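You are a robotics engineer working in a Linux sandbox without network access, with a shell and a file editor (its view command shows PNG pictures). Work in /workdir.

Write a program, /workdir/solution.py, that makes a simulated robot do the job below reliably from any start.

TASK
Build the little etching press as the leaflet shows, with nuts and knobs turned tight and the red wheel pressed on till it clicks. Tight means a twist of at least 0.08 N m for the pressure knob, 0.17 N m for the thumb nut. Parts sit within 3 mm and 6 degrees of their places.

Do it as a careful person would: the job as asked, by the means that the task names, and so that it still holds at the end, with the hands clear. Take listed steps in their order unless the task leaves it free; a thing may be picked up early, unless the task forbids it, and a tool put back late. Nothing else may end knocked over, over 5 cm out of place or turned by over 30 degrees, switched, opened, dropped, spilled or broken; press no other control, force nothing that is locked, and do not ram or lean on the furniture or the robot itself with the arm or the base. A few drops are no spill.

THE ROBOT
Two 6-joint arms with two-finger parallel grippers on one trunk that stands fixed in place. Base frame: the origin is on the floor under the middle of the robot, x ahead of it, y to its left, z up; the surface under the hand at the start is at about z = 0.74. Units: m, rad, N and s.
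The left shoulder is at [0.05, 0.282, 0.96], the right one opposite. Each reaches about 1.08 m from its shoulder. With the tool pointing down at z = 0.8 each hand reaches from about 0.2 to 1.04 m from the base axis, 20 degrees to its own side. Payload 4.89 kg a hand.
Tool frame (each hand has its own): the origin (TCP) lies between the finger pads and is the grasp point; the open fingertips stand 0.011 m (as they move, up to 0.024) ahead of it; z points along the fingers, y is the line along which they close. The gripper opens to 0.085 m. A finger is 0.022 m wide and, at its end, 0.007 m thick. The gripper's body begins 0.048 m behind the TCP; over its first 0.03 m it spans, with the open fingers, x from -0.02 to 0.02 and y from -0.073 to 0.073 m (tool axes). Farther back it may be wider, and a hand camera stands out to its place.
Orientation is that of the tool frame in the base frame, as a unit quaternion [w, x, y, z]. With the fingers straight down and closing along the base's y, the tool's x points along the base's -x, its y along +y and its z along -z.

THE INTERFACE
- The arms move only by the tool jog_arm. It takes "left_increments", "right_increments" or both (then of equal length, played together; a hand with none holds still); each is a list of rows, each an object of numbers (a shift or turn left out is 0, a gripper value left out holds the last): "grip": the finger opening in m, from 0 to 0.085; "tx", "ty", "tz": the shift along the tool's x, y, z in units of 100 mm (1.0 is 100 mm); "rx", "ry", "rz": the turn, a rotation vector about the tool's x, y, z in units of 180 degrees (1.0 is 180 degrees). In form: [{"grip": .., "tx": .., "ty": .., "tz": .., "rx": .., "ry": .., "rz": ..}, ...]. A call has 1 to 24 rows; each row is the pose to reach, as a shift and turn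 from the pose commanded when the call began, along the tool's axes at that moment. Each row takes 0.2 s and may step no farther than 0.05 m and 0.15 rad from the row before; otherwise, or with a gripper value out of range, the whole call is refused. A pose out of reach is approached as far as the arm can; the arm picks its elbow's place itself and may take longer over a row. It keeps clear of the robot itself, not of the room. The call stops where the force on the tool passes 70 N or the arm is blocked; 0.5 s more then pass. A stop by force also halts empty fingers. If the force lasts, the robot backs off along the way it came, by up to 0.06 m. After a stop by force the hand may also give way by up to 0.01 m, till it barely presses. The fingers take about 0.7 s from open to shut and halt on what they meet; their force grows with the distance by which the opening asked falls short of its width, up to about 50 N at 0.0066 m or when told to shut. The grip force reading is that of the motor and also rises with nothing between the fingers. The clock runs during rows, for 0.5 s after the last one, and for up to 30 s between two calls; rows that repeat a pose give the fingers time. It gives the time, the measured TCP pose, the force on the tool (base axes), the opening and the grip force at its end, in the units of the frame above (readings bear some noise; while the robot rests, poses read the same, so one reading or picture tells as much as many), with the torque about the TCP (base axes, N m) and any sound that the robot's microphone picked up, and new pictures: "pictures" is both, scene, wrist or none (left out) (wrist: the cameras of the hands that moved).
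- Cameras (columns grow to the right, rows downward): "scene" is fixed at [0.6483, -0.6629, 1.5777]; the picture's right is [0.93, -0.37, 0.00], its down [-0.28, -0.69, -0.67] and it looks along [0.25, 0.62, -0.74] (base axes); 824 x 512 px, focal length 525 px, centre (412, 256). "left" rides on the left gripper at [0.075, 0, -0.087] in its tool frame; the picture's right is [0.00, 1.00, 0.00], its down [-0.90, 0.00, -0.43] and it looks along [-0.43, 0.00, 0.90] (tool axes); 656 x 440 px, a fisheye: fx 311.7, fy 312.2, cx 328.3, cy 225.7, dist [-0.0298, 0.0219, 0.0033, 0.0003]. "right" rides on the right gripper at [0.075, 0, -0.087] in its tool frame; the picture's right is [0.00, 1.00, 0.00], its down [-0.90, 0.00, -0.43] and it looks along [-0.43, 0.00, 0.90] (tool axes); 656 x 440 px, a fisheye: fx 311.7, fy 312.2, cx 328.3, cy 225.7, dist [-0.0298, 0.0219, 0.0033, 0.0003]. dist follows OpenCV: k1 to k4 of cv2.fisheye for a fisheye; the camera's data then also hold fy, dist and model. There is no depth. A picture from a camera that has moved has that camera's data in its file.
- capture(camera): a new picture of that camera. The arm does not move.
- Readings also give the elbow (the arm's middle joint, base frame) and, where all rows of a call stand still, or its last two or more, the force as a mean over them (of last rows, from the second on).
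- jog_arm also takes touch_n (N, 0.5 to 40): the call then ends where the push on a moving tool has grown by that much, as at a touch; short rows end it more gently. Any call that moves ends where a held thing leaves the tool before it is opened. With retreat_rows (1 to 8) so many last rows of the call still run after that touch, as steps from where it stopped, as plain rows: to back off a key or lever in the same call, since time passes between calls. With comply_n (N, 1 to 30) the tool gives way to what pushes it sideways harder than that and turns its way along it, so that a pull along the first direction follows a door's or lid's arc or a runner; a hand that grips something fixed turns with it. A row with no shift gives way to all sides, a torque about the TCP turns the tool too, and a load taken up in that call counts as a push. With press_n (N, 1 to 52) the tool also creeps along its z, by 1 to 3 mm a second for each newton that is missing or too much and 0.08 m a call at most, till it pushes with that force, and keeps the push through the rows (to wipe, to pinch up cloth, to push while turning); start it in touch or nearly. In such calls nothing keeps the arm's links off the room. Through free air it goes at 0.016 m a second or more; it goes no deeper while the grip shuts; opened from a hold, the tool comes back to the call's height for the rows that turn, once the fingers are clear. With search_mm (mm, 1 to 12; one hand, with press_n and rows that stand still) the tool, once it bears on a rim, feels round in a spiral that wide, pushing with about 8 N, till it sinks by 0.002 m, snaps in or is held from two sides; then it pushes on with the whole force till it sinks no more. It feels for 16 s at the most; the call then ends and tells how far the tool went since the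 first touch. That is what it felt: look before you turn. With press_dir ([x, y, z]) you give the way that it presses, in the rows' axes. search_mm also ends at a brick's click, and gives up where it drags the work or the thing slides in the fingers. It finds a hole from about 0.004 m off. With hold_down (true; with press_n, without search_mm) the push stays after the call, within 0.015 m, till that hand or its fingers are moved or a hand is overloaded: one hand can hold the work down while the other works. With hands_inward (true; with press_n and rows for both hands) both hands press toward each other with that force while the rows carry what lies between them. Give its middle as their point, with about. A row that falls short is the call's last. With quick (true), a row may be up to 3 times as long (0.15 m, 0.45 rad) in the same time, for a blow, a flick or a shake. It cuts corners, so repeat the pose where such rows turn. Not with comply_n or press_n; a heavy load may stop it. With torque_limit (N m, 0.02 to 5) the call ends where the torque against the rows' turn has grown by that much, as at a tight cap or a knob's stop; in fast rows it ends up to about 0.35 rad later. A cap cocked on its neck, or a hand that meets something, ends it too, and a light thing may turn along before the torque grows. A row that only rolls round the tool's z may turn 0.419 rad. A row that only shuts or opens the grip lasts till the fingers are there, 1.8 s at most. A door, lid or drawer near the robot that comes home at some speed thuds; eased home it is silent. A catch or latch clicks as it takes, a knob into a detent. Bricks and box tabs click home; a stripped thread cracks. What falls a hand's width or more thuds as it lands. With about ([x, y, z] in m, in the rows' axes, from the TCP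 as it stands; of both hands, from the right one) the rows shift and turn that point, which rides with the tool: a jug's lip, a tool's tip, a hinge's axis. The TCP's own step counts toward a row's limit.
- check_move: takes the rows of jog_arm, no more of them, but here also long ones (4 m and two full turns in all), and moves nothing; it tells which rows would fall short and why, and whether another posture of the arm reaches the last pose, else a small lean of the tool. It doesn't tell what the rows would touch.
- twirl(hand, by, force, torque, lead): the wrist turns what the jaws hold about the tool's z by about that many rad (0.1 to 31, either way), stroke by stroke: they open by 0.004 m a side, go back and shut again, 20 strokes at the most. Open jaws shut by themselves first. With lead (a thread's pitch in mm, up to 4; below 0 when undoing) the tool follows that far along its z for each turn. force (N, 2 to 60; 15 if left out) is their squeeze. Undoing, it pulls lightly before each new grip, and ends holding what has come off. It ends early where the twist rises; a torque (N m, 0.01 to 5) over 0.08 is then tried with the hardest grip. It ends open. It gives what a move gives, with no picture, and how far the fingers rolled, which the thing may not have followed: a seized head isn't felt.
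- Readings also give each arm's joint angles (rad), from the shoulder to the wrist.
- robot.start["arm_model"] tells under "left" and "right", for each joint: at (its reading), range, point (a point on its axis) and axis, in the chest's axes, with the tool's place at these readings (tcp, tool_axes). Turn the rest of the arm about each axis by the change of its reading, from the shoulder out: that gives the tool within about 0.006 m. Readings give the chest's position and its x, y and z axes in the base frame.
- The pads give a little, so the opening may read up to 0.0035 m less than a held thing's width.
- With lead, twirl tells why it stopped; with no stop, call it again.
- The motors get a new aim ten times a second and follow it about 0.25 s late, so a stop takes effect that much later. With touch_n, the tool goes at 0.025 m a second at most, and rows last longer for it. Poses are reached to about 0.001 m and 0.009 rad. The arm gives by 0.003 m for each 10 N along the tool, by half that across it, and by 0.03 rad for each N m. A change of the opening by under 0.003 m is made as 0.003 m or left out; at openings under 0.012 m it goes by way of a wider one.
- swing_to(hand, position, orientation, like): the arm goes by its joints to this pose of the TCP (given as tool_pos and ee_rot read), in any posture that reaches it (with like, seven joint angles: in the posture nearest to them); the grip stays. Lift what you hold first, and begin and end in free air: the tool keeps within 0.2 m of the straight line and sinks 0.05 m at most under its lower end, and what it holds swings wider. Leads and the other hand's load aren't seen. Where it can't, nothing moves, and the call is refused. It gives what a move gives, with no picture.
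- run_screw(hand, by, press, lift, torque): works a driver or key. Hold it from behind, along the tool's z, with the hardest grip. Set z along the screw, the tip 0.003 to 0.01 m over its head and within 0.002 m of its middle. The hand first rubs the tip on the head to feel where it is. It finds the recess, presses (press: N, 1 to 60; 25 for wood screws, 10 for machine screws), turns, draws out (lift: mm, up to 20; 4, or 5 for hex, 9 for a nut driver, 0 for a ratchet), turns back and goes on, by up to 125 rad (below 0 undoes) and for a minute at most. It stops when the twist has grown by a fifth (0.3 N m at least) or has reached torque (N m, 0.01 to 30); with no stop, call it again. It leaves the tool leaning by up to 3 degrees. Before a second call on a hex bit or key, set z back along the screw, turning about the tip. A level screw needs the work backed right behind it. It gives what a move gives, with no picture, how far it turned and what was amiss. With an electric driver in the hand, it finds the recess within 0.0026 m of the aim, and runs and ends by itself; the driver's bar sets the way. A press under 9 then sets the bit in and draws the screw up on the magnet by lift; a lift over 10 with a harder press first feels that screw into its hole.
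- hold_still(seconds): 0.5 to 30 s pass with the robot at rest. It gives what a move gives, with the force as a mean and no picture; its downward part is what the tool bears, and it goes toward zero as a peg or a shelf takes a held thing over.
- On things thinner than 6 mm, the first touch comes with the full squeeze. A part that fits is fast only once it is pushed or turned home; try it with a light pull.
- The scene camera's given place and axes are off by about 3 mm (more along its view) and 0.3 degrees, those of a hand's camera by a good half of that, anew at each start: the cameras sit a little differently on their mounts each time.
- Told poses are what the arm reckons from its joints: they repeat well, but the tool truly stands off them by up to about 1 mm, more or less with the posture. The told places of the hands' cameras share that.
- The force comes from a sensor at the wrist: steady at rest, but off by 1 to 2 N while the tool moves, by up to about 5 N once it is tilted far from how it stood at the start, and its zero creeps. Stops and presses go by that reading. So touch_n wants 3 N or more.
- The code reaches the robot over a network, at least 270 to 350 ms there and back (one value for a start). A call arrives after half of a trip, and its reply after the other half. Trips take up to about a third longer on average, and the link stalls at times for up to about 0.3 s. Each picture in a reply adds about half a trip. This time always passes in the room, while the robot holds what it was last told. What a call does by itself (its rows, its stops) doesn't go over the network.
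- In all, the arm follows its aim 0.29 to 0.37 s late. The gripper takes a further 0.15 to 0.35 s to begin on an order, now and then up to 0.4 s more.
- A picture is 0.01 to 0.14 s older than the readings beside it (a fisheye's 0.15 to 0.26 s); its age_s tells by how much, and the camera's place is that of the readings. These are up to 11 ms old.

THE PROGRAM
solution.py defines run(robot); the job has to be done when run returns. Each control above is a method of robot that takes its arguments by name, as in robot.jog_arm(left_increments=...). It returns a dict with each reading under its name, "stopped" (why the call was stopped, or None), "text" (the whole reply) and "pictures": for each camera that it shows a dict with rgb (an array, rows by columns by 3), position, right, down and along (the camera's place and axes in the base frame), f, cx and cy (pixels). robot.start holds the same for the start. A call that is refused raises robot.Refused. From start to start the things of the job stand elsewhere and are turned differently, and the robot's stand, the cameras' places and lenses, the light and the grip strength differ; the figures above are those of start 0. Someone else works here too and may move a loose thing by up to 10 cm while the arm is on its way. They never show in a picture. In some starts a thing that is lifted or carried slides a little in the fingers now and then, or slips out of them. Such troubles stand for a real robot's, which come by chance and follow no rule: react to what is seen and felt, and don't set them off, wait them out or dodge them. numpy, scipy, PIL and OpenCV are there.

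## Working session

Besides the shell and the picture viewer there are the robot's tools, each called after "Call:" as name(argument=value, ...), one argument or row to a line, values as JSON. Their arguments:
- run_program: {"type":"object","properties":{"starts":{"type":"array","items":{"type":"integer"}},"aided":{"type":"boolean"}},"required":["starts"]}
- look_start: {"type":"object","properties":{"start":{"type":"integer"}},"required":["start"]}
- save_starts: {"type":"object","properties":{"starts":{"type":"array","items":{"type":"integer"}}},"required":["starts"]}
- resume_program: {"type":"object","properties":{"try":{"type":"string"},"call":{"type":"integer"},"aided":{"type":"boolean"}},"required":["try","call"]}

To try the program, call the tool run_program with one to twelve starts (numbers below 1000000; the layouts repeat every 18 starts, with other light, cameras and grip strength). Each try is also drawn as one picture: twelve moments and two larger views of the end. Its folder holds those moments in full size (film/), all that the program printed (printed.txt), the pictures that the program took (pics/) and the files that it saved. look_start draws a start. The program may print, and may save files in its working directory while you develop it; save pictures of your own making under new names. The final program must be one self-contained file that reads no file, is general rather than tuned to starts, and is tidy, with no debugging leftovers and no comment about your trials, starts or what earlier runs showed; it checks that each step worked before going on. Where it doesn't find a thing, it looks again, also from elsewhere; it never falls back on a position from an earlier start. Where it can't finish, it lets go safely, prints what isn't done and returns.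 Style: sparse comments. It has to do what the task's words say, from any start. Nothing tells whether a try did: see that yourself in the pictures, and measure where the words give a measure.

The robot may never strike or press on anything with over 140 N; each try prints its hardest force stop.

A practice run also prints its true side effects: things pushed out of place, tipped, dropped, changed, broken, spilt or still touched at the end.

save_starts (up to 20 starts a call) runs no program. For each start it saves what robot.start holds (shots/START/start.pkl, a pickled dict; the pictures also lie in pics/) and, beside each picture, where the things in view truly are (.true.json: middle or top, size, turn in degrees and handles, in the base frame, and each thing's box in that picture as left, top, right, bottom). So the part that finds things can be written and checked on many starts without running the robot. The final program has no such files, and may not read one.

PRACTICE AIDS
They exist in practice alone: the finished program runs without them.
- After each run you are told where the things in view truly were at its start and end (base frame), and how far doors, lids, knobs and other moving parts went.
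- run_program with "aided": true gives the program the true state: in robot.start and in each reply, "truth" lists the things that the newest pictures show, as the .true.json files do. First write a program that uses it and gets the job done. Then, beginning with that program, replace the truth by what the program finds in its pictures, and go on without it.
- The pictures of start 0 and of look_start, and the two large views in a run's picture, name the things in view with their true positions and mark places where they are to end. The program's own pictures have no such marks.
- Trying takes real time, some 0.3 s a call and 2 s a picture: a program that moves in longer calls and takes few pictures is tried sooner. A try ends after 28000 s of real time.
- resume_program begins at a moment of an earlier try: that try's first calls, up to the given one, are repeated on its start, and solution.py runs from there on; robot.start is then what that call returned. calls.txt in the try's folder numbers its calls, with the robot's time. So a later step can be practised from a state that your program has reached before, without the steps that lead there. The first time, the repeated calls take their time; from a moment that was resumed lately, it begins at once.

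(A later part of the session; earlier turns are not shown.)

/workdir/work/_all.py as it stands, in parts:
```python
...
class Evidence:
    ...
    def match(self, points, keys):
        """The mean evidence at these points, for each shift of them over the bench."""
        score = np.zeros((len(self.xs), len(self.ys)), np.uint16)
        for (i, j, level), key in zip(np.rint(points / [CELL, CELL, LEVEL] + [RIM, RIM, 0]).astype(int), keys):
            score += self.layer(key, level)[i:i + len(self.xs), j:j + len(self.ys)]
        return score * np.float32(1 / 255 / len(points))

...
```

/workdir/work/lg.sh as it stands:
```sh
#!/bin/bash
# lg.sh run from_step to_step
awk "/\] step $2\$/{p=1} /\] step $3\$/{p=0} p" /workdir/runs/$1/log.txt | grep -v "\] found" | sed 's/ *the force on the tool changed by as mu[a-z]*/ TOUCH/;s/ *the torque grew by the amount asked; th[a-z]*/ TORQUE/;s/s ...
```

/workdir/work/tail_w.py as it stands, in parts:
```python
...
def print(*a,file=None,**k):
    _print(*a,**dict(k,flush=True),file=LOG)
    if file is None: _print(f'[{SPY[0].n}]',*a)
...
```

```bash
cd /workdir
ls runs/024_start36 runs/024_start36/pics | head -20; work/lg.sh 024_start45 7 99 | head -120
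```

```text
runs/024_start36:
calls.txt
film
film.png
log.txt
pics
printed.txt
solution.py
st_060_trouble.pkl
st_120_trouble.pkl
st_180_trouble.pkl
st_240_trouble.pkl
st_300_trouble.pkl

runs/024_start36/pics:
000_left.json
000_left.png
000_right.json
000_right.png
000_scene.json
[127 420s] step 7
[127 420s] plan bearing block 1.43 left [15, 15] [ 0.    6.55 37.44] [37, 28]
[130 435s] hover bearing block 0.60 [-0.41  0.22  0.  ] 0.66
[133 441s] closed 21.10 21.00 [-0.36 -0.05 -0.51] [-0.8 -0.5  1.2]
[136 453s] held 0.58 0.58 [-0.8  -0.02  0.92] [ 0.09 -0.98 -0.  ]
[136 453s] press 0.53 [-0.55  0.11 -0.03] [ 0.02 -0.15 -0.02] [ 0.42 -0.42  0.  ]
[138 457s] lowered None [ 0.41 -0.27 -1.12] [0.2 0.3 5.6] [-0.06 -0.05  0.04]
[141 462s] press 0.54 [-0.66 -0.01 -0.07] [ 0.09 -0.19  0.04] [ 0.36 -0.34  0.  ]
[141 462s] inspect 0.58 [ 0.    0.   -0.84] 0.00
[141 462s] step 8
[141 462s] aside bearing block 5.03 left [np.float64(45.00000000006962), np.float64(44.99991051764621)] [-160.   30.  -12.] 0.00
[142 472s] hover bearing block 0.73 [-0.25 -0.48  0.  ] 0.87
[145 478s] closed 25.90 26.00 [-0.57  0.21 -0.45] [-0.7 -0.7  1.2]
bearing block: the left arm was stopped in row 24 (left hand): the held thing left the tool
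[147 486s] trouble
[167 545s] stock 10 10 ['bearing block']
[167 545s] step 8
[167 545s] aside bearing block 3.39 left [np.float64(30.000071586590348), np.float64(60.00000000000615)] [-154.     40.39    1.  ]
[169 584s] hover bearing block 0.31 [ 1.34 -3.41  0.  ] 0.17
[172 590s] closed 21.80 21.00 [ 0.12  0.32 -0.22] [-0.4 -0.3  1.3]
[175 602s] held 0.27 0.27 [-2.25 -0.39  2.  ] [-0.02  1.49  0.05]
[177 606s] lowered None [-0.38  0.46 -4.48] [ 0.6  2.1 -0.1] [-0.09  0.01  0.06]
[179 610s] plan bearing block 4.02 right [52, 38] [  0.   -21.54  30.82] [37, 28]
[182 622s] hover bearing block 0.28 [ 1.55 -0.65  0.  ] 1.42
[185 628s] closed 22.10 21.00 [ 0.21 -0.13 -0.08] [-2.6 -3.9 -0.2]
[188 641s] held 0.31 0.21 [3.99 0.02 3.34] [-0.04  7.22 -0.02]
[188 641s] press 0.54 [ 0.14  0.16 -0.02] [-0.03  0.02 -0.15] [ 0.23 -0.29  0.  ]
[190 645s] lowered TOUCH [-0.08  0.32 29.77] [-2.2 -1.9  1. ] [ 0.19 -0.23 -0.1 ]
[191 646s] lowered TOUCH [ 0.12  0.32 29.77] [-2.  -1.3  1. ] [ 0.22 -0.21 -0.09]
[192 664s] searched [-2.38 -0.68 29.87] [ 0.2 -2.8  7. ] None
[193 665s] lowered TOUCH [-2.28 -0.18 29.67] [-1.4 -2.5  1.8] [ 0.24 -0.25 -0.11]
[194 683s] searched [-3.98  0.62 29.37] [-0.8 -1.1  6.6] None
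[195 684s] lowered TOUCH [-3.78  0.52 29.37] [-1.  -1.4  1.8] [ 0.25 -0.21 -0.09]
[197 687s] held 0.28 0.21 [-0.65 -0.2   0.48] [ 0.03  6.26 -0.02]
[197 687s] press 0.52 [ 0.45  0.05 -0.57] [-0.02 -0.04 -0.03] [ 0.25 -0.31  0.  ]
[199 691s] lowered TOUCH [ 0.12 -0.16 30.81] [-2.3 -1.1  1. ] [ 0.16 -0.27 -0.08]
[200 693s] lowered TOUCH [ 0.52  0.14 30.71] [-2.  -1.   1.2] [ 0.23 -0.23 -0.06]
[201 710s] searched [ 0.82  1.14 30.31] [-2.3  2.7  8.7] None
[202 712s] lowered TOUCH [ 1.32  0.34 30.41] [-2.  -0.3  1.6] [ 0.19 -0.25 -0.09]
[203 729s] searched [-0.68 -4.26 31.61] [ 0.6 -0.8  6.4] None
[204 731s] lowered TOUCH [-1.18 -4.36 31.51] [-1.1 -1.7  2.2] [ 0.25 -0.23 -0.09]
[206 734s] held 0.27 0.27 [-0.19 -0.05  0.56] [ 0.01 -0.15  0.01]
[206 734s] press 0.55 [ 0.24 -0.32 -0.51] [-0.05 -0.08 -0.01] [ 0.47 -0.32  0.  ]
[208 738s] lowered TOUCH [-0.35  0.7  29.56] [-2.2 -1.   2.2] [ 0.23 -0.26 -0.05]
[209 739s] lowered TOUCH [-0.05  0.7  29.56] [-2.2 -1.4  1.9] [ 0.28 -0.23 -0.07]
[210 757s] searched [-1.25 -1.5  30.06] [ 0.  -0.9  8. ] None
[211 758s] lowered TOUCH [-1.75 -1.3  29.96] [-0.9 -1.4  1.9] [ 0.19 -0.22 -0.06]
[212 776s] searched [-3.95 -0.2  29.66] [-1.4 -3.   7.1] None
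[213 778s] lowered TOUCH [-3.65 -0.   29.66] [-1.9 -1.8  1.8] [ 0.21 -0.22 -0.06]
[215 780s] held 0.26 0.26 [-0.13 -0.04  0.27] [0.03 0.03 0.01]
[215 780s] press 0.55 [ 0.06  0.05 -0.26] [-0.01  0.03  0.15] [ 0.65 -0.5   0.  ]
[217 784s] lowered TOUCH [-0.01  0.68 29.12] [-1.9 -1.2  2.1] [ 0.19 -0.21 -0.05]
[218 786s] lowered TOUCH [-0.21  0.38 29.02] [-2.1 -1.5  2.3] [ 0.23 -0.24 -0.06]
[219 804s] searched [-1.31  1.08 28.72] [-1.4 -2.   7.5] None
[220 805s] lowered TOUCH [-1.21  1.18 28.72] [-1.3 -0.8  1.5] [ 0.19 -0.21 -0.05]
[221 823s] searched [-1.11 -2.62 30.02] [1.7 0.6 7. ] None
[222 824s] lowered TOUCH [-1.11 -3.12 30.02] [-1.7 -0.5  2. ] [ 0.18 -0.31 -0.12]
bearing block: it does not go in
[223 825s] trouble
[225 840s] held 0.32 0.32 [-0.04  0.11 -0.05] [-0.08 -0.18  0.03]
[227 845s] lowered  the arm was blocked (forearm on somethi [-3.78 -0.55 15.11] [-2.7 -4.6 -1.5] [ 0.33 -0.2   0.03]
[228 848s] lowered  the arm was blocked (forearm on somethi [-6.08 -0.65 16.61] [-3.3 -4.4 -1.9] [ 0.35 -0.27 -0.06]
[229 851s] searched [-9.58 -0.55 17.51] [-3.  -4.5 -1.7] the arm was blocked (forearm on something outside)
[230 854s] lowered  the arm was blocked (forearm on somethi [-14.68  -1.05  17.71] [-2.8 -4.3 -1.9] [ 0.33 -0.23 -0.01]
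[231 857s] searched [-19.68  -0.65  16.51] [-3.  -4.5 -1.9] the arm was blocked (forearm on something outside)
[232 860s] lowered  the arm was blocked (forearm on somethi [-25.98  -1.15  15.11] [-2.8 -4.8 -1.7] [ 0.35 -0.21  0.05]
[233 862s] lowered TOUCH [-26.18  -0.45   3.31] [-3.3 -4.1  1.3] [ 0.13 -0.12 -0.03]
[234 863s] lowered TOUCH [-26.58  -0.65   3.01] [-3.5 -4.7 -0.8] [ 0.27 -0.19 -0.01]
[236 866s] held 0.28 0.28 [0.01 0.01 0.01] [-0.06  0.24 -0.02]
[238 872s] lowered  the arm was blocked (forearm on somethi [-1.87 -0.74 20.53] [-3.  -4.8 -0.9] [ 0.27 -0.18  0.03]
[239 874s] lowered  the arm was blocked (forearm on somethi [-3.77 -0.84 21.13] [-3.  -4.8 -2. ] [ 0.38 -0.26  0.01]
[240 878s] searched [-6.67 -0.94 22.23] [-2.8 -4.7 -1.5] the arm was blocked (forearm on something outside)
[241 880s] lowered  the arm was blocked (forearm on somethi [-10.57  -1.24  22.63] [-2.8 -4.7 -1. ] [ 0.25 -0.16  0.03]
[242 884s] searched [-15.37  -1.54  23.33] [-2.9 -4.6 -1. ] the arm was blocked (forearm on something outside)
[243 886s] lowered  the arm was blocked (forearm on somethi [-20.57  -1.54  22.83] [-2.9 -4.1 -1.6] [ 0.3  -0.19 -0.01]
[245 889s] held 0.27 0.27 [-0.13 -0.02  0.42] [-0.04 -0.4   0.03]
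[247 894s] lowered  the arm was blocked (forearm on somethi [0.96 0.2  6.1 ] [-3.3 -4.2 -1.4] [ 0.3  -0.24 -0.08]
[248 896s] lowered  the arm was blocked (forearm on somethi [2.16 0.2  8.2 ] [-2.6 -3.9 -1.4] [ 0.27 -0.2  -0.02]
[249 898s] searched [ 2.26 -0.1  20.8 ] [-3.3 -4.3 -1.2] the arm was blocked (forearm on something outside)
[250 901s] lowered  the arm was blocked (forearm on somethi [ 0.26 -0.5  23.  ] [-3.2 -4.2 -1.4] [ 0.3  -0.22 -0.05]
[251 903s] searched [ 1.26 -0.4  14.8 ] [-2.8 -4.1 -0.6] the arm was blocked (forearm on something outside)
[252 905s] lowered  the arm was blocked (forearm on somethi [ 2.06 -0.4  16.6 ] [-3.1 -4.  -1. ] [ 0.21 -0.19 -0.05]
[253 906s] lowered  the arm was blocked (forearm on somethi [ 2.46 -0.3  18.2 ] [-2.8 -4.3 -1.5] [ 0.28 -0.19  0.  ]
bearing block: it cannot be set down
[254 908s] trouble
[255 909s] held 0.23 0.23 [-0.27 -0.01  0.31] [-0.04 -0.24  0.01]
[257 915s] lowered  the arm was blocked (forearm on somethi [-0.83 -0.49 14.88] [-3.3 -4.3 -1. ] [ 0.26 -0.21 -0.08]
[258 918s] lowered  the arm was blocked (forearm on somethi [-2.53 -0.99 17.38] [-3.  -4.3 -1.6] [ 0.33 -0.22 -0.04]
[259 921s] searched [-5.13 -1.39 17.98] [-3.1 -4.7 -1.6] the arm was blocked (forearm on something outside)
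[260 924s] lowered  the arm was blocked (forearm on somethi [-8.83 -1.59 19.78] [-3.3 -4.4 -1.2] [ 0.28 -0.21 -0.05]
[261 927s] searched [-13.33  -1.99  19.38] [-2.9 -4.  -1.3] the arm was blocked (forearm on something outside)
[262 930s] lowered  the arm was blocked (forearm on somethi [-18.63  -1.89  18.78] [-3.2 -4.3 -1.3] [ 0.28 -0.2  -0.05]
[264 933s] held 0.23 0.23 [-0.1   0.07  0.29] [-0.09 -0.12  0.02]
[266 938s] lowered  the arm was blocked (forearm on somethi [-1.81 -0.01 15.33] [-2.8 -3.9 -1.1] [ 0.24 -0.2  -0.05]
[267 941s] lowered  the arm was blocked (forearm on somethi [-3.41  0.19 16.33] [-3.  -4.  -1.3] [ 0.26 -0.22 -0.06]
[268 944s] searched [-5.91 -0.31 18.33] [-3.1 -4.4 -1.3] the arm was blocked (forearm on something outside)
[269 947s] lowered  the arm was blocked (forearm on somethi [-9.81 -1.01 19.23] [-3.  -4.4 -1.3] [ 0.29 -0.22 -0.02]
[270 950s] searched [-13.61  -0.91  18.93] [-3.3 -4.2 -2. ] the arm was blocked (forearm on something outside)
[271 953s] lowered  the arm was blocked (forearm on somethi [-18.91  -0.41  18.83] [-2.9 -4.5 -1.7] [ 0.33 -0.24  0.  ]
[273 956s] held 0.27 0.20 [ 3.86 -0.03  3.46] [-0.03  3.64 -0.04]
[275 961s] lowered  the arm was blocked (forearm on somethi [-2.52 -0.01 27.43] [-3.  -4.6 -1.6] [ 0.3  -0.21  0.  ]
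[276 964s] lowered  the arm was blocked (forearm on somethi [-5.52 -0.11 27.83] [-3.1 -4.4 -1.6] [ 0.3  -0.2  -0.04]
[277 967s] searched [-9.72 -0.81 28.63] [-3.1 -4.8 -1.3] the arm was blocked (forearm on something outside)
[278 970s] lowered  the arm was blocked (forearm on somethi [-13.62  -1.31  28.63] [-3.2 -4.9 -1.5] [ 0.29 -0.2   0.02]
[279 973s] searched [-18.72  -1.21  27.93] [-3.1 -4.7 -1.1] the arm was blocked (forearm on something outside)
[280 976s] lowered  the arm was blocked (forearm on somethi [-25.12  -1.31  26.73] [-2.9 -4.2 -1.6] [ 0.27 -0.19 -0.02]
[281 978s] lowered  the arm was blocked (forearm on somethi [-32.32  -1.11  22.23] [-2.9 -4.7 -1.8] [ 0.3  -0.21  0.01]
[282 981s] lowered  the arm was blocked (forearm on somethi [-41.52  -0.81  15.73] [-3.8 -4.8 -1.7] [ 0.3  -0.22 -0.06]
[283 983s] lowered TOUCH [-42.02  -0.71   5.43] [-3.3 -4.8 -1.1] [ 0.24 -0.16  0.04]
[284 984s] lowered TOUCH [-41.72  -1.01   4.93] [-3.4 -4.2 -2.3] [ 0.3  -0.23 -0.05]
bearing block: it cannot be set down
[285 986s] trouble
[286 988s] held 0.29 0.19 [-5.05  0.04 -1.18] [-0.05 -2.48  0.03]
[288 994s] lowered  the arm was blocked (forearm on somethi [-2.4   0.52 20.32] [-3.2 -4.4 -1.3] [ 0.3  -0.22 -0.04]
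[289 996s] lowered  the arm was blocked (forearm on somethi [-6.    0.22 22.12] [-3.2 -4.5 -1.7] [ 0.32 -0.22 -0.03]
[290 999s] searched [-9.7  -0.38 21.82] [-3.5 -4.7 -1.4] the arm was blocked (forearm on something outside)
[291 1002s] lowered  the arm was blocked (forearm on somethi [-13.8   -0.88  22.62] [-2.8 -4.4 -1.5] [ 0.3  -0.21  0.  ]
[292 1005s] searched [-19.5   -1.08  21.62] [-3.3 -4.6 -1.5] the arm was blocked (forearm on something outside)
[293 1008s] lowered  the arm was blocked (forearm on somethi [-26.    -1.28  18.92] [-3.3 -4.1 -1.6] [ 0.29 -0.22 -0.07]
[294 1010s] lowered TOUCH [-26.4   -0.88   3.62] [-3.7 -2.5  1.8] [ 0.   -0.09 -0.15]
```

```bash
cd /workdir; cat work/mo.py; python3 - <<'E'
import glob,cv2,numpy as np
fs=sorted(glob.glob('/workdir/runs/024_start36/pics/*.png'))[:24]
print(fs[:24])
ims=[cv2.resize(cv2.imread(f),(410,275)) for f in fs if 'scene' not in f][2:18]
cv2.imwrite('/tmp/m.png',np.vstack([np.hstack(ims[i:i+4]) for i in range(0,16,4)]))
E
```

```text
import sys,cv2,numpy as np
fs=sys.argv[3:]; cols=int(sys.argv[1]); W=int(sys.argv[2]); H=W*3//4; ims=[]
for f in fs:
    im=cv2.imread(f); s=min(W/im.shape[1],H/im.shape[0]); im=cv2.resize(im,None,fx=s,fy=s,interpolation=cv2.INTER_AREA)
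    c=np.zeros((H,W,3),np.uint8); c[:im.shape[0],:im.shape[1]]=im[:H,:W]
    cv2.putText(c,'/'.join(f.split('/')[-2:])[-34:],(2,12),0,0.4,(0,0,255),1); ims.append(c)
while len(ims)%cols: ims.append(np.zeros((H,W,3),np.uint8))
cv2.imwrite('/tmp/m.png',np.vstack([np.hstack(ims[k:k+cols]) for k in range(0,len(ims),cols)]))
['/workdir/runs/024_start36/pics/000_left.png', '/workdir/runs/024_start36/pics/000_right.png', '/workdir/runs/024_start36/pics/000_scene.png', '/workdir/runs/024_start36/pics/002_left.png', '/workdir/runs/024_start36/pics/004_left.png', '/workdir/runs/024_start36/pics/005_left.png', '/workdir/runs/024_start36/pics/006_left.png', '/workdir/runs/024_start36/pics/008_left.png', '/workdir/runs/024_start36/pics/009_left.png', '/workdir/runs/024_start36/pics/010_left.png', '/workdir/runs/024_start36/pics/012_left.png', '/workdir/runs/024_start36/pics/013_left.png', '/workdir/runs/024_start36/pics/016_right.png', '/workdir/runs/024_start36/pics/017_right.png', '/workdir/runs/024_start36/pics/019_right.png', '/workdir/runs/024_start36/pics/020_right.png', '/workdir/runs/024_start36/pics/021_right.png', '/workdir/runs/024_start36/pics/023_right.png', '/workdir/runs/024_start36/pics/024_right.png', '/workdir/runs/024_start36/pics/025_right.png', '/workdir/runs/024_start36/pics/027_right.png', '/workdir/runs/024_start36/pics/030_left.png', '/workdir/runs/024_start36/pics/031_left.png', '/workdir/runs/024_start36/pics/033_left.png']
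```

View /tmp/m.png

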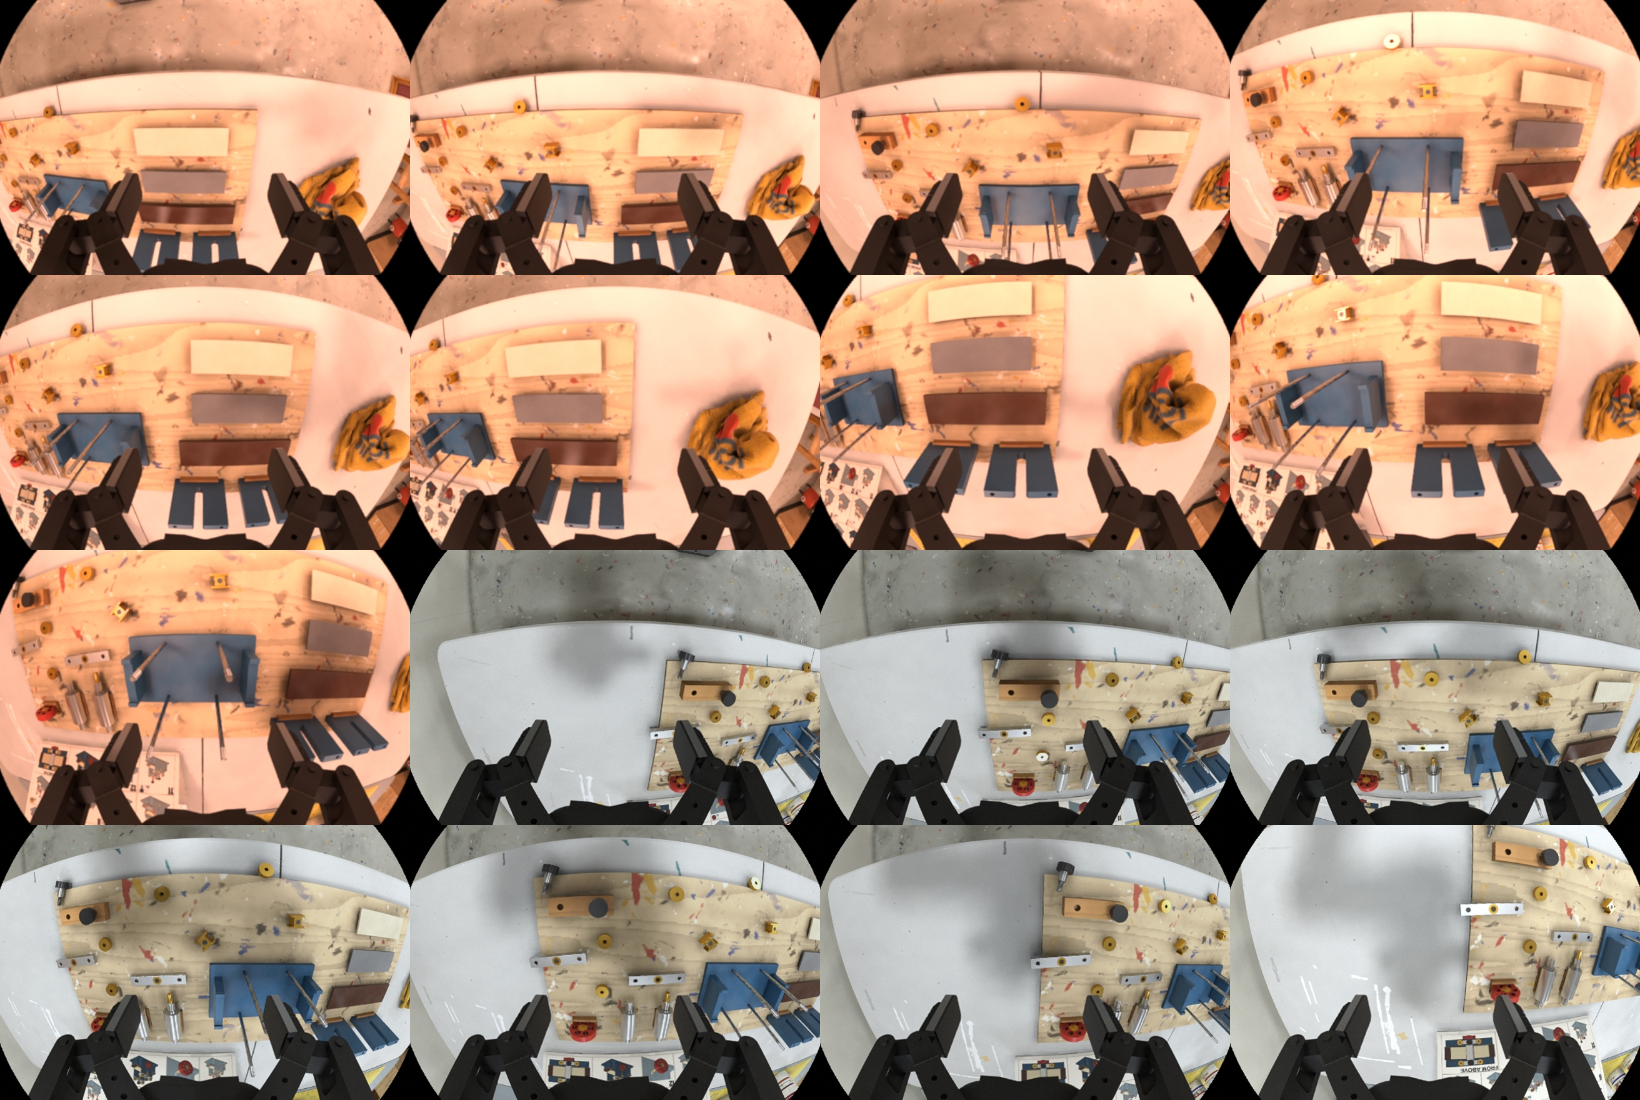

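```bash
cd /workdir; grep found runs/024_start45/log.txt | tail -2; python3 work/mo.py 4 400 $(ls runs/024_start45/o_{142,169,175,182,188,197,225}_*.jpg)
```

```text
[20 57s] found pressure knob 0.35 0.40 [-208.47 -156.43   -6.41] 99.46
[167 545s] found bearing block 0.27 0.28 [-79.7   45.59  -1.64] 180.00
```

View /tmp/m.png

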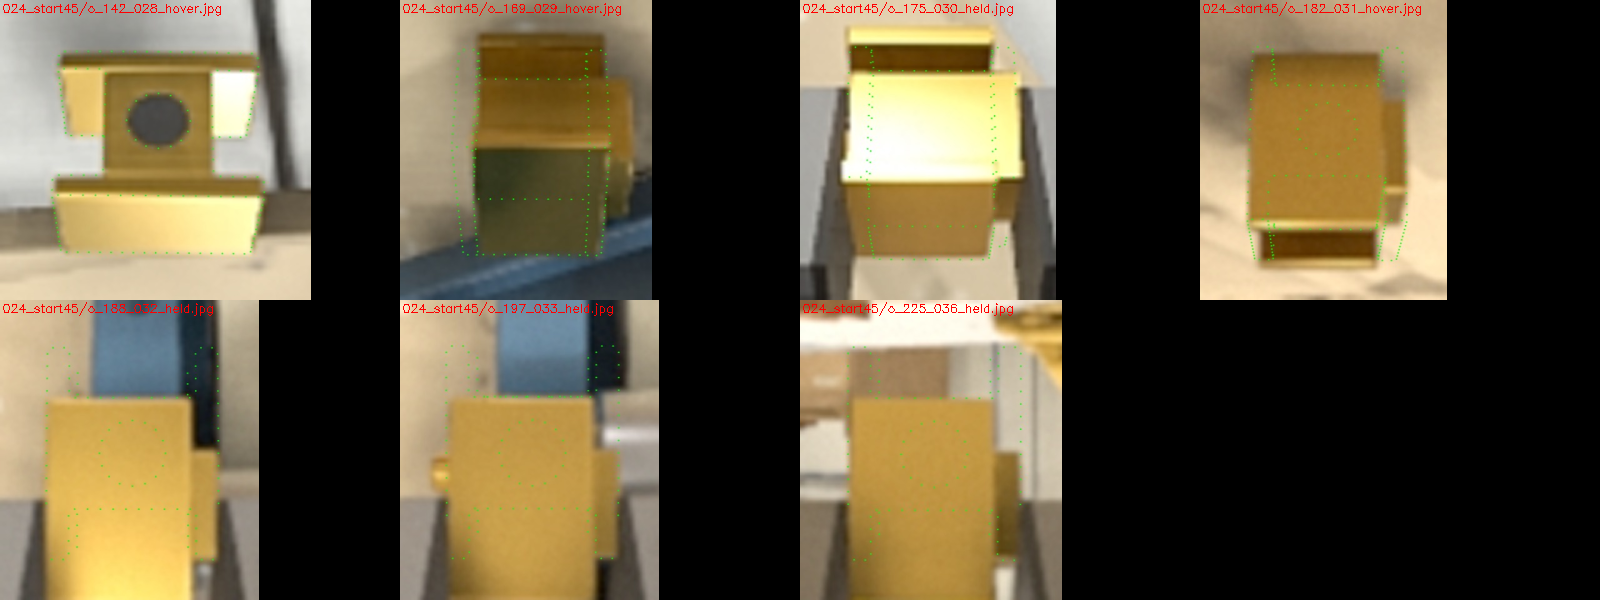

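Call:
save_starts(
  starts=[1000,1001,1002,1003,1004,1005,1006,1007,1008,1009,1010,1011,1012,1013,1014,1015,1016,1017,1018,1019],
)

```text
shots/1000: start.pkl, pics/000_scene.true.json, pics/000_right.true.json, pics/000_left.true.json
shots/1001: start.pkl, pics/000_scene.true.json, pics/000_right.true.json, pics/000_left.true.json
shots/1002: start.pkl, pics/000_scene.true.json, pics/000_right.true.json, pics/000_left.true.json
shots/1003: start.pkl, pics/000_scene.true.json, pics/000_right.true.json, pics/000_left.true.json
shots/1004: start.pkl, pics/000_scene.true.json, pics/000_right.true.json, pics/000_left.true.json
shots/1005: start.pkl, pics/000_scene.true.json, pics/000_right.true.json, pics/000_left.true.json
shots/1006: start.pkl, pics/000_scene.true.json, pics/000_right.true.json, pics/000_left.true.json
shots/1007: start.pkl, pics/000_scene.true.json, pics/000_right.true.json, pics/000_left.true.json
shots/1008: start.pkl, pics/000_scene.true.json, pics/000_right.true.json, pics/000_left.true.json
shots/1009: start.pkl, pics/000_scene.true.json, pics/000_right.true.json, pics/000_left.true.json
shots/1010: start.pkl, pics/000_scene.true.json, pics/000_right.true.json, pics/000_left.true.json
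shots/1011: start.pkl, pics/000_scene.true.json, pics/000_right.true.json, pics/000_left.true.json
shots/1012: start.pkl, pics/000_scene.true.json, pics/000_right.true.json, pics/000_left.true.json
shots/1013: start.pkl, pics/000_scene.true.json, pics/000_right.true.json, pics/000_left.true.json
shots/1014: start.pkl, pics/000_scene.true.json, pics/000_right.true.json, pics/000_left.true.json
shots/1015: start.pkl, pics/000_scene.true.json, pics/000_right.true.json, pics/000_left.true.json
shots/1016: start.pkl, pics/000_scene.true.json, pics/000_right.true.json, pics/000_left.true.json
shots/1017: start.pkl, pics/000_scene.true.json, pics/000_right.true.json, pics/000_left.true.json
shots/1018: start.pkl, pics/000_scene.true.json, pics/000_right.true.json, pics/000_left.true.json
shots/1019: start.pkl, pics/000_scene.true.json, pics/000_right.true.json, pics/000_left.true.json
```

```bash
cd /workdir; cat > work/t_stats.py <<'E'
import re,glob,collections,sys,numpy as np
H=collections.defaultdict(list)
for f in sorted(glob.glob('/workdir/runs/'+(sys.argv[1] if len(sys.argv)>1 else '02[3-9]')+'_start*/log.txt')):
    kind=None
    for l in open(f):
        m=re.match(r'\[(\d+) \d+s\] hover (\D+) ([\d.]+)',l)
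        tag=f.split('/')[-2][-2:]
        if m: kind=m[2]; H['hover',kind].append((float(m[3]),tag,m[1]))
        m=re.match(r'\[(\d+) \d+s\] (held|inspect|standing) ([\d.]+)',l)
        if m: H[m[2],kind].append((float(m[3]),tag,m[1]))
        m=re.match(r'\[(\d+) \d+s\] found (\D+) [\d.]+ ([\d.]+)',l)
        if m: H['found',m[2]].append((float(m[3]),tag,m[1]))
for k in sorted(H):
    v=sorted(H[k]); print('%-9s%-15s'%k,len(v),'med %.2f'%v[len(v)//2][0],' '.join('%.2f(%s:%s)'%x for x in v[:4]))
E
python3 work/t_stats.py; grep -h "heard\|crack" runs/024_*/log.txt | head -3; grep -h "tighten" runs/024_start4[01]/log.txt | cut -c1-60 | head -50
```

```text
found    bearing block   26 med 0.45 0.28(45:167) 0.39(37:20) 0.40(42:20) 0.41(37:20)
found    bridge bar      27 med 0.59 0.49(37:20) 0.50(37:20) 0.52(42:20) 0.55(41:20)
found    cream felt      12 med 0.73 0.61(37:20) 0.70(44:20) 0.71(t5:20) 0.72(41:20)
found    drive roller    12 med 0.39 0.27(37:20) 0.33(41:20) 0.35(42:20) 0.36(t5:20)
found    grey felt       12 med 0.55 0.42(37:20) 0.49(43:20) 0.51(t7:20) 0.52(41:20)
found    press bed       14 med 0.63 0.51(t7:91) 0.56(37:20) 0.56(43:20) 0.59(t7:20)
found    pressure knob   31 med 0.42 0.31(38:86) 0.34(37:20) 0.34(t7:91) 0.35(38:162)
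found    red wheel       12 med 0.61 0.48(37:20) 0.55(41:20) 0.56(42:20) 0.58(t5:20)
found    side frame      26 med 0.63 0.54(43:20) 0.54(43:57) 0.54(43:83) 0.55(37:20)
found    thumb nut       52 med 0.62 0.37(t7:128) 0.37(t7:91) 0.38(t7:20) 0.40(43:223)
found    top roller      17 med 0.35 0.28(37:20) 0.32(41:20) 0.32(t7:20) 0.33(42:20)
held     bearing block   32 med 0.43 0.23(45:255) 0.23(45:264) 0.26(45:215) 0.27(45:175)
held     bridge bar      16 med 0.65 0.53(43:231) 0.57(37:151) 0.59(39:166) 0.60(37:162)
held     cream felt      9 med 0.76 0.62(37:105) 0.63(41:89) 0.71(43:154) 0.73(40:94)
held     drive roller    16 med 0.50 0.40(42:54) 0.43(45:62) 0.45(37:55) 0.46(44:53)
held     grey felt       9 med 0.63 0.54(37:83) 0.56(43:142) 0.60(41:76) 0.63(38:109)
held     press bed       13 med 0.68 0.45(t7:135) 0.49(t7:98) 0.52(41:63) 0.56(37:67)
held     pressure knob   16 med 0.50 0.39(38:506) 0.41(37:496) 0.41(41:426) 0.45(38:431)
held     red wheel       11 med 0.65 0.53(t5:86) 0.53(t7:149) 0.57(37:537) 0.62(t4:78)
held     side frame      25 med 0.63 0.55(41:27) 0.55(43:91) 0.56(43:27) 0.57(37:27)
held     thumb nut       32 med 0.71 0.48(43:391) 0.49(42:356) 0.51(43:431) 0.52(37:295)
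held     top roller      9 med 0.50 0.45(42:114) 0.46(37:116) 0.48(45:122) 0.50(39:120)
hover    bearing block   23 med 0.57 0.02(38:142) 0.28(45:182) 0.31(45:169) 0.43(37:134)
hover    bridge bar      19 med 0.66 0.57(38:191) 0.60(43:225) 0.61(43:198) 0.63(39:161)
hover    cream felt      9 med 0.76 0.62(37:100) 0.63(41:84) 0.72(38:116) 0.73(44:95)
hover    drive roller    16 med 0.34 0.28(37:50) 0.29(t5:46) 0.30(42:49) 0.32(38:48)
hover    grey felt       9 med 0.58 0.48(43:136) 0.52(37:78) 0.54(38:103) 0.54(41:71)
hover    press bed       15 med 0.67 0.46(t7:93) 0.52(t7:130) 0.61(38:88) 0.66(38:61)
hover    pressure knob   16 med 0.44 0.25(38:501) 0.34(37:376) 0.34(37:490) 0.35(41:420)
hover    red wheel       11 med 0.64 0.48(t5:81) 0.54(t7:143) 0.61(t4:73) 0.62(40:467)
hover    side frame      26 med 0.73 0.60(43:22) 0.64(37:38) 0.65(43:85) 0.66(43:59)
hover    thumb nut       33 med 0.54 0.39(38:330) 0.40(37:234) 0.42(44:356) 0.43(37:335)
hover    top roller      9 med 0.39 0.33(40:101) 0.34(37:111) 0.35(38:129) 0.39(41:95)
inspect  bearing block   17 med 0.57 0.35(41:130) 0.44(43:185) 0.50(38:187) 0.52(37:144)
inspect  bridge bar      16 med 0.54 0.34(40:155) 0.36(41:143) 0.45(43:236) 0.46(38:214)
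inspect  cream felt      9 med 0.84 0.69(37:110) 0.70(41:94) 0.79(39:112) 0.84(38:126)
inspect  drive roller    12 med 0.37 0.30(37:60) 0.31(43:109) 0.34(t7:63) 0.36(38:58)
inspect  grey felt       10 med 0.70 0.61(43:147) 0.64(37:88) 0.66(39:101) 0.68(41:81)
inspect  press bed       15 med 0.57 0.50(37:76) 0.50(t7:104) 0.52(41:69) 0.54(t5:69)
inspect  pressure knob   32 med 0.49 0.34(44:406) 0.35(43:524) 0.38(37:501) 0.38(37:530)
inspect  red wheel       11 med 0.40 0.28(42:502) 0.36(41:480) 0.37(t4:91) 0.37(t5:98)
inspect  side frame      24 med 0.46 0.30(38:33) 0.36(43:32) 0.37(42:33) 0.37(45:32)
inspect  thumb nut       64 med 0.50 0.30(38:375) 0.33(42:309) 0.35(37:333) 0.37(39:227)
inspect  top roller      9 med 0.41 0.35(39:125) 0.37(42:119) 0.38(37:121) 0.40(43:171)
standing pressure knob   16 med 0.49 0.38(43:485) 0.42(38:440) 0.42(39:420) 0.43(42:407)
standing thumb nut       32 med 0.59 0.47(37:346) 0.48(43:289) 0.49(37:245) 0.49(41:236)
[216 686s] tighten 3.00 -0.06 [-0.2  0.6  0.2] None
[217 688s] tighten 6.50 0.10 [0.  0.  0.2] None
[218 689s] tighten 10.00 0.15 [0.1 0.2 0.7] None
[219 690s] tighten 13.50 0.18 [-0.2  0.6  0.5] None
[220 691s] tighten 17.00 0.23 [0.5 0.1 0. ] None
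[221 692s] tighten 20.50 0.26 [ 0.2 -1.   0.8] None
[222 694s] tighten 24.00 0.31 [-0.4  0.   0.3] None
[274 868s] tighten 3.00 0.17 [1.2 2.7 1. ] None
[275 869s] tighten 6.50 0.18 [3.4 1.6 0.2] None
[276 870s] tighten 10.00 0.26 [1.5 2.  0.5] None
[277 872s] tighten 13.50 0.32 [1.3 2.5 0.6] None
[313 986s] tighten 3.00 0.14 [-1.1  0.5  1. ] None
[314 988s] tighten 6.50 0.19 [-0.3  0.7  3. ] None
[315 989s] tighten 10.00 0.21 [-0.1  0.3  2.9] None
[316 990s] tighten 13.50 0.27 [-2.4  1.7  2.8] None
[356 1126s] tighten 3.00 -0.01 [-1.1  0.4  0.4] None
[357 1127s] tighten 6.50 0.06 [0.  0.4 0.1] None
[358 1128s] tighten 10.00 0.10 [-0.2  1.3  0.2] None
[359 1129s] tighten 13.50 0.13 [0.8 0.1 2.1] None
[360 1131s] tighten 17.00 0.16 [0.1 0.4 2.6] None
[361 1132s] tighten 20.50 0.22 [0.1 0.6 3. ] None
[362 1133s] tighten 24.00 0.31 [-0.3 -0.1  3. ] None
[419 1333s] tighten 3.00 0.18 [ 6.3 -3.2  0.4] None
[459 1465s] tighten 3.00 0.13 [0.7 0.9 2.9] None
[460 1466s] tighten 6.50 0.14 [1.4 3.  3. ] None
[461 1468s] tighten 10.00 0.14 [1.7 2.6 3. ] None
[462 1469s] tighten 13.50 0.53 [1.6 2.3 2.7] None
[214 657s] tighten 3.00 0.09 [-2.1  0.5  1.2] None
[215 658s] tighten 6.50 0.18 [-3.9  2.2  1.4] None
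[216 660s] tighten 10.00 0.20 [-4.4  2.6  0.5] None
[217 661s] tighten 13.50 0.22 [-5.2  2.6  0.3] None
[218 662s] tighten 17.00 0.26 [-3.7  2.3  0.4] None
[219 663s] tighten 20.50 0.31 [-5.3  1.8  0.6] None
[273 845s] tighten 3.00 0.15 [ 0.  -0.9  0.8] None
[274 846s] tighten 6.50 0.18 [-0.5  0.1  0.8] None
[275 847s] tighten 10.00 0.19 [ 3.3  0.1 -0.1] None
[276 848s] tighten 13.50 0.11 [2.3 0.4 1.4] None
[277 850s] tighten 17.00 0.06 [4.2 1.3 2.1] None
[278 851s] tighten 20.50 0.01 [3.  0.7 1.8] None
[279 852s] tighten 24.00 -0.01 [3.4 0.5 2.1] None
[280 853s] tighten 27.50 0.19 [ 0.7 -2.9  1.5] None
[281 854s] tighten 31.00 0.31 [ 5.  -1.   1.9] None
[320 981s] tighten 3.00 0.23 [1.2 1.3 0. ] None
[321 982s] tighten 6.50 0.27 [ 0.9  0.8 -0.1] None
[322 983s] tighten 10.00 0.32 [-0.2  0.7  0.3] None
[360 1108s] tighten 3.00 0.13 [-3.  -3.4  0.5] None
[361 1109s] tighten 6.50 0.19 [-0.3  0.1  0.3] None
[362 1110s] tighten 10.00 0.22 [-2.  -2.5  0.7] None
[363 1111s] tighten 13.50 0.29 [-1.4  0.3  0.5] None
[413 1292s] tighten 3.00 0.16 [-4.7 -1.9 -0.4] None
```

```bash
cd /workdir; for r in runs/024_start{37,38,39,40,41,42,43,44}; do echo "$r: $(awk '/\] step /{s=$4} /stroke plan/{p=$5" "int($6)} /\] stroke -?[0-9]/ && /torque/{printf "%s[%s]:%s ", s,p,$4} /tighten/{n++}' $r/log.txt)"; done; grep -h "stroke plan" runs/024_start4[01]/log.txt; work/lg.sh 024_start40 15 16 | grep -E "stroke|tighten"
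```

```text
runs/024_start37: 11[left 22]:-0.17 12[right 8]:-0.28 13[right 0]:-0.14 14[right 0]:-0.12 15[right 30]:5.16 15[right 30]:4.75 15[right 30]:3.86 15[right 30]:0.27 16[right 0]:-0.21 
runs/024_start38: 11[left 8]:-0.26 12[left 22]:0.02 13[left 0]:-0.14 14[left 0]:-0.20 15[left 22]:0.35 15[left 22]:-0.03 16[left 0]:-0.20 
runs/024_start39: 11[left 0]:-0.14 12[left 8]:-0.04 13[left 0]:-0.15 14[left 0]:-0.14 15[left 8]:-0.21 16[left 0]:-0.20 
runs/024_start40: 11[left 8]:-0.26 12[left 22]:0.02 13[left 0]:-0.15 14[left 0]:-0.18 15[left 22]:-0.23 16[left 0]:-0.21 
runs/024_start41: 11[left 22]:-0.19 12[right 8]:-0.35 13[left 0]:-0.16 14[right 0]:-0.19 15[right 30]:-0.24 16[right 0]:-0.22 
runs/024_start42: 11[left 0]:-0.20 12[left 15]:2.06 12[left 15]:-0.02 12[left 15]:-0.08 13[left 0]:-0.15 14[left 0]:-0.22 15[left 8]:-0.20 16[left 0]:-0.20 
runs/024_start43: 11[left 8]:-0.26 12[left 22]:0.02 13[left 0]:-0.17 14[left 0]:-0.21 15[left 22]:-0.23 16[left 0]:-0.22 
runs/024_start44: 11[left 0]:-0.15 12[left 15]:-0.12 13[left 0]:-0.15 14[left 0]:-0.18 15[left 8]:-0.19 16[left 0]:-0.22 
[182 544s] stroke plan left 8.00 [ 0.   -2.66 27.45] -30 -190
[236 722s] stroke plan left 22.00 [ 0.    1.6  28.49] -230 -360
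[291 902s] stroke plan left 0.00 [ 0.    0.   25.93] 230 -70
[331 1026s] stroke plan left 0.00 [ 0.    0.   27.63] 220 -80
[380 1177s] stroke plan left 22.00 [ 0.   -0.05 55.15] -40 -190
[436 1372s] stroke plan left 0.00 [ 0.  0. 57.] 220 -80
[169 492s] stroke plan left 22.00 [ 0.    1.6  28.49] -240 -360
[235 699s] stroke plan right 8.00 [ 0.   -2.66 27.45] 0 -140
[295 884s] stroke plan left 0.00 [ 0.    0.   25.93] 220 -80
[338 1017s] stroke plan right 0.00 [ 0.    0.   25.93] 250 -40
[377 1145s] stroke plan right 30.00 [ 0.    2.3  54.99] -170 -320
[434 1349s] stroke plan right 0.00 [ 0.  0. 57.] 260 -40
[380 1177s] stroke plan left 22.00 [ 0.   -0.05 55.15] -40 -190
[388 1204s] stroke 5.34 26.90 [-5.4 -2.3  0.4] 0.08 None None
[390 1213s] stroke 4.93 26.90 [-4.4 -0.7 -0.1] 0.06 None None
[392 1222s] stroke 4.51 26.40 [-5.2 -2.3  0.4] 0.09 None None
[394 1230s] stroke 4.09 26.90 [-3.  -2.8  0.4] 0.06 None None
[396 1239s] stroke 3.67 26.90 [-4.  -0.9  3.8] 0.05 None None
[398 1248s] stroke 3.26 26.90 [-2.  -2.8  1.8] 0.04 None None
[400 1257s] stroke 2.84 26.40 [-5.7 -0.9  0.2] 0.07 None None
[402 1265s] stroke 2.42 26.90 [-5.8  0.   0.1] 0.07 None None
[404 1275s] stroke 2.01 26.90 [-3.5 -1.3  0.4] 0.08 None None
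[406 1284s] stroke 1.59 26.40 [-5.1 -1.8  3.8] 0.09 None None
[408 1293s] stroke 1.17 26.90 [-5.2  0.1  4.3] 0.05 None None
[410 1302s] stroke 0.75 26.90 [-5.1  0.4  0.5] 0.06 None None
[412 1310s] stroke 0.34 26.40 [-5.  -2.2  3.3] 0.07 None None
[414 1320s] stroke -0.08 26.90 [-3.2  0.   3.7] 0.06 None None
[416 1328s] stroke -0.23 26.90 [ 1.7 -1.1  1. ] -0.16 TORQUE None
[419 1333s] tighten 3.00 0.18 [ 6.3 -3.2  0.4] None
```

```bash
cd /workdir; work/lg.sh 024_start37 15 16 | grep -E "stroke|tighten|inspect|standing" | cut -c1-75 | awk '/tighten/{printf "%s:%s(%s%s) ",$4,$5,$6,$7; next} {print}'; echo; work/lg.sh 024_start38 15 16 | grep -E "stroke|tighten|inspect|standing" | tail -32| cut -c1-75 | awk '/tighten/{printf "%s:%s(%s%s) ",$4,$5,$6,$7; next} {print}'; echo;  work/lg.sh 024_start42 12 13 | grep -E "stroke|tighten|inspect|standing" | tail -62| cut -c1-75 | awk '/tighten/{printf "%s:%s ",$4,$5; next} {print}'
```

```text
[386 1207s] inspect 0.39 [ 0.    0.   -0.24] 0.00
[386 1207s] stroke plan right 30.00 [ 0.    2.3  54.99] -170 -320
[387 1215s] standing 0.56 [ 0.13 -0.24  0.  ]
[391 1226s] stroke 5.34 26.90 [-1.8  1.  -1.9] -0.04 None None
[393 1234s] stroke 5.16 26.90 [-0.9 -0.3 -1.4] -0.09 TORQUE None
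3.00:0.10([0.70.2) 6.50:0.06([0.0.5) 10.00:0.08([-2.2-2.) 13.50:-0.01([-1.10.7) 17.00:0.08([-2.4-1.5) 20.50:0.08([-3.-1.) 24.00:0.11([-2.-1.7) 27.50:0.07([-2.2-2.2) 31.00:0.07([-2.3-2.3) 34.50:0.11([-1.9-1.7) 38.00:0.11([-3.8-0.3) 41.50:0.05([-4.30.2) 45.00:0.03([-4.6-0.2) 48.50:0.12([-3.-0.9) 52.00:0.15([-4.2-1.7) 55.50:0.14([-3.9-0.8) 59.00:0.09([-4.3-0.1) 62.50:0.11([-7.3-3.2) [415 1269s] stroke 4.75 26.30 [-0.9 -0.7 -2.1] 0.03 : the torque grew by th
3.00:-0.04([-1.10.2) 6.50:0.03([-0.10.7) 10.00:0.08([0.4) 13.50:0.05([-0.8-0.3) 17.00:0.00([-0.7-0.8) 20.50:0.02([-3.3-2.) 24.00:0.03([-3.7-2.8) 27.50:-0.02([-3.6-2.6) 31.00:0.01([-3.7-3.2) 34.50:-0.01([-4.3-2.6) 38.00:0.05([-3.6-1.9) 41.50:0.07([-2.7-2.4) 45.00:0.05([-2.7-2.2) 48.50:0.02([-3.4-3.) 52.00:0.10([-4.1-1.5) 55.50:0.10([-6.3-2.) 59.00:0.06([-7.4-2.4) 62.50:0.08([-7.3-3.6) [437 1307s] stroke 4.33 26.90 [-2.6  1.2  0.5] 0.01 None None
[439 1316s] stroke 3.91 26.90 [-3.1 -0.5 -2.3] -0.00 None None
[441 1322s] stroke 3.86 26.30 [ 1.6  1.9 -0.5] -0.12 TORQUE None
3.00:0.03([-0.6-0.2) 6.50:0.04([-0.3-0.4) 10.00:0.03([-1.10.5) 13.50:0.06([3.7) 17.00:0.08([3.2) 20.50:0.04([0.6) 24.00:0.07([0.4) 27.50:0.10([0.3) 31.00:0.09([2.5) 34.50:0.05([-0.10.9) 38.00:0.03([-0.60.5) 41.50:0.11([0.7) 45.00:0.09([3.2) 48.50:0.09([-0.1-0.5) 52.00:0.08([2.) 55.50:0.10([-0.60.6) 59.00:0.09([-0.93.1) 62.50:0.06([-1.14.) [463 1359s] stroke 3.44 26.90 [2.6 7.2 0.1] -0.03 None None
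[465 1369s] stroke 3.02 26.90 [3.  5.9 0.2] 0.03 None None
[467 1379s] stroke 2.61 26.90 [ 1.1  7.8 -2. ] 0.04 None None
[469 1389s] stroke 2.19 26.30 [0.6 4.7 0.2] 0.04 None None
[471 1398s] stroke 1.77 26.90 [ 1.5  7.1 -2.4] 0.04 None None
[473 1407s] stroke 1.36 26.90 [ 3.5  6.8 -1.6] 0.05 None None
[475 1416s] stroke 0.94 26.90 [ 4.8  7.2 -2.4] 0.01 None None
[477 1426s] stroke 0.52 26.90 [ 4.5  6.9 -1.9] 0.05 None None
[479 1435s] stroke 0.27 26.90 [-2.6  1.2 -1.3] -0.11 : the torque grew by t
3.00:0.12([0.51.) 6.50:0.13([1.1.3) 10.00:0.11([0.80.2) 13.50:0.40([1.40.3) [488 1448s] inspect 0.49 [ 0.    0.   -0.65] 0.00

[452 1477s] stroke 3.68 26.90 [ 1.   0.8 -0.5] -0.05 None None
[454 1486s] stroke 3.26 26.90 [0.9 0.1 0.3] -0.02 None None
[456 1494s] stroke 2.85 26.50 [-0.3  1.1 -0.5] -0.06 None None
[458 1502s] stroke 2.43 26.90 [ 1.8  0.9 -0.1] -0.05 None None
[460 1511s] stroke 2.01 26.90 [-4.4  2.9  0.1] -0.05 None None
[462 1520s] stroke 1.60 26.50 [-0.8  1.6 -0.2] -0.06 None None
[464 1529s] stroke 1.18 26.90 [-3.7  1.9 -0.4] -0.09 None None
[466 1537s] stroke 0.76 26.90 [-1.2  1.3  2.4] -0.06 None None
[468 1546s] stroke 0.35 26.50 [ 0.1  1.5 -0.2] -0.01 TORQUE None
3.00:0.01([3.7) 6.50:0.02([3.4) 10.00:-0.01([3.3) 13.50:-0.01([3.7) 17.00:-0.01([2.3) 20.50:-0.03([3.1) 24.00:-0.07([1.9) 27.50:-0.05([3.51.) 31.00:-0.06([3.2) 34.50:-0.06([2.9) 38.00:-0.11([2.2) 41.50:-0.11([1.8) 45.00:-0.13([1.6) 48.50:-0.14([2.41.2) 52.00:-0.14([1.1) 55.50:-0.14([2.1) 59.00:-0.14([1.5) 62.50:-0.14([1.7) [490 1581s] stroke -0.03 26.90 [ 1.2  0.9 -0.1] -0.20 TORQUE None
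3.00:0.13([4.1) 6.50:0.12([3.40.2) 10.00:0.43([0.5) [498 1593s] inspect 0.46 [ 0.    0.   -0.72] 0.00

[223 674s] stroke plan left 15.00 [ 0.    0.84 28.53] -40 -190
[224 682s] standing 0.61 [ 0.53 -0.49  0.  ]
[228 693s] stroke 5.38 24.30 [ 1.7 -3.1  0.6] -0.01 None None
[230 702s] stroke 4.97 23.20 [-2.8 -3.   0.4] 0.05 None None
[232 714s] stroke 4.55 24.80 [-2.5 -2.7  1.1] 0.02 None None
[234 723s] stroke 4.13 24.80 [-1.6 -3.4  0.9] 0.05 None None
[236 733s] stroke 3.72 23.20 [-1.8 -2.5  3.2] 0.01 None None
[238 743s] stroke 3.30 24.80 [-2.2 -2.7  0.5] 0.03 None None
[240 751s] stroke 2.88 24.80 [-2.6 -1.7  0.4] 0.04 None None
[242 760s] stroke 2.47 23.20 [-1.  -2.2  0.5] 0.02 None None
[244 770s] stroke 2.06 24.30 [-0.4  0.6  0.9] -0.02 TORQUE None
3.00:0.03 6.50:0.03 10.00:0.07 13.50:0.03 17.00:0.02 20.50:-0.00 24.00:0.03 27.50:0.01 31.00:0.01 34.50:-0.00 38.00:-0.01 41.50:0.01 45.00:0.03 48.50:0.03 52.00:-0.00 55.50:-0.00 59.00:0.02 62.50:0.01 [266 804s] stroke 1.64 23.20 [ 1.1 -4.4  0.7] 0.01 None None
[268 814s] stroke 1.22 23.20 [ 5.  -2.9  2. ] 0.02 None None
[270 823s] stroke 0.81 23.20 [ 3.4 -2.2  2.6] 0.04 None None
[272 832s] stroke 0.39 23.20 [ 4.6 -2.5  2.4] 0.02 None None
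[274 844s] stroke -0.02 23.20 [0.  0.  0.7] -0.01 TORQUE None
3.00:0.04 6.50:0.03 10.00:0.02 13.50:-0.01 17.00:0.02 20.50:0.00 24.00:0.02 27.50:0.02 31.00:0.02 34.50:0.03 38.00:-0.02 41.50:0.02 45.00:-0.00 48.50:0.01 52.00:0.03 55.50:0.04 59.00:0.03 62.50:0.11 [296 876s] stroke -0.08 24.80 [0.7 1.8 0.2] -0.12 TORQUE None
3.00:0.09 6.50:-0.06 10.00:-0.05 13.50:0.06 17.00:0.14 20.50:0.19 24.00:0.21 27.50:0.28 [309 895s] inspect 0.33 [0.   0.   0.02] 0.00
```

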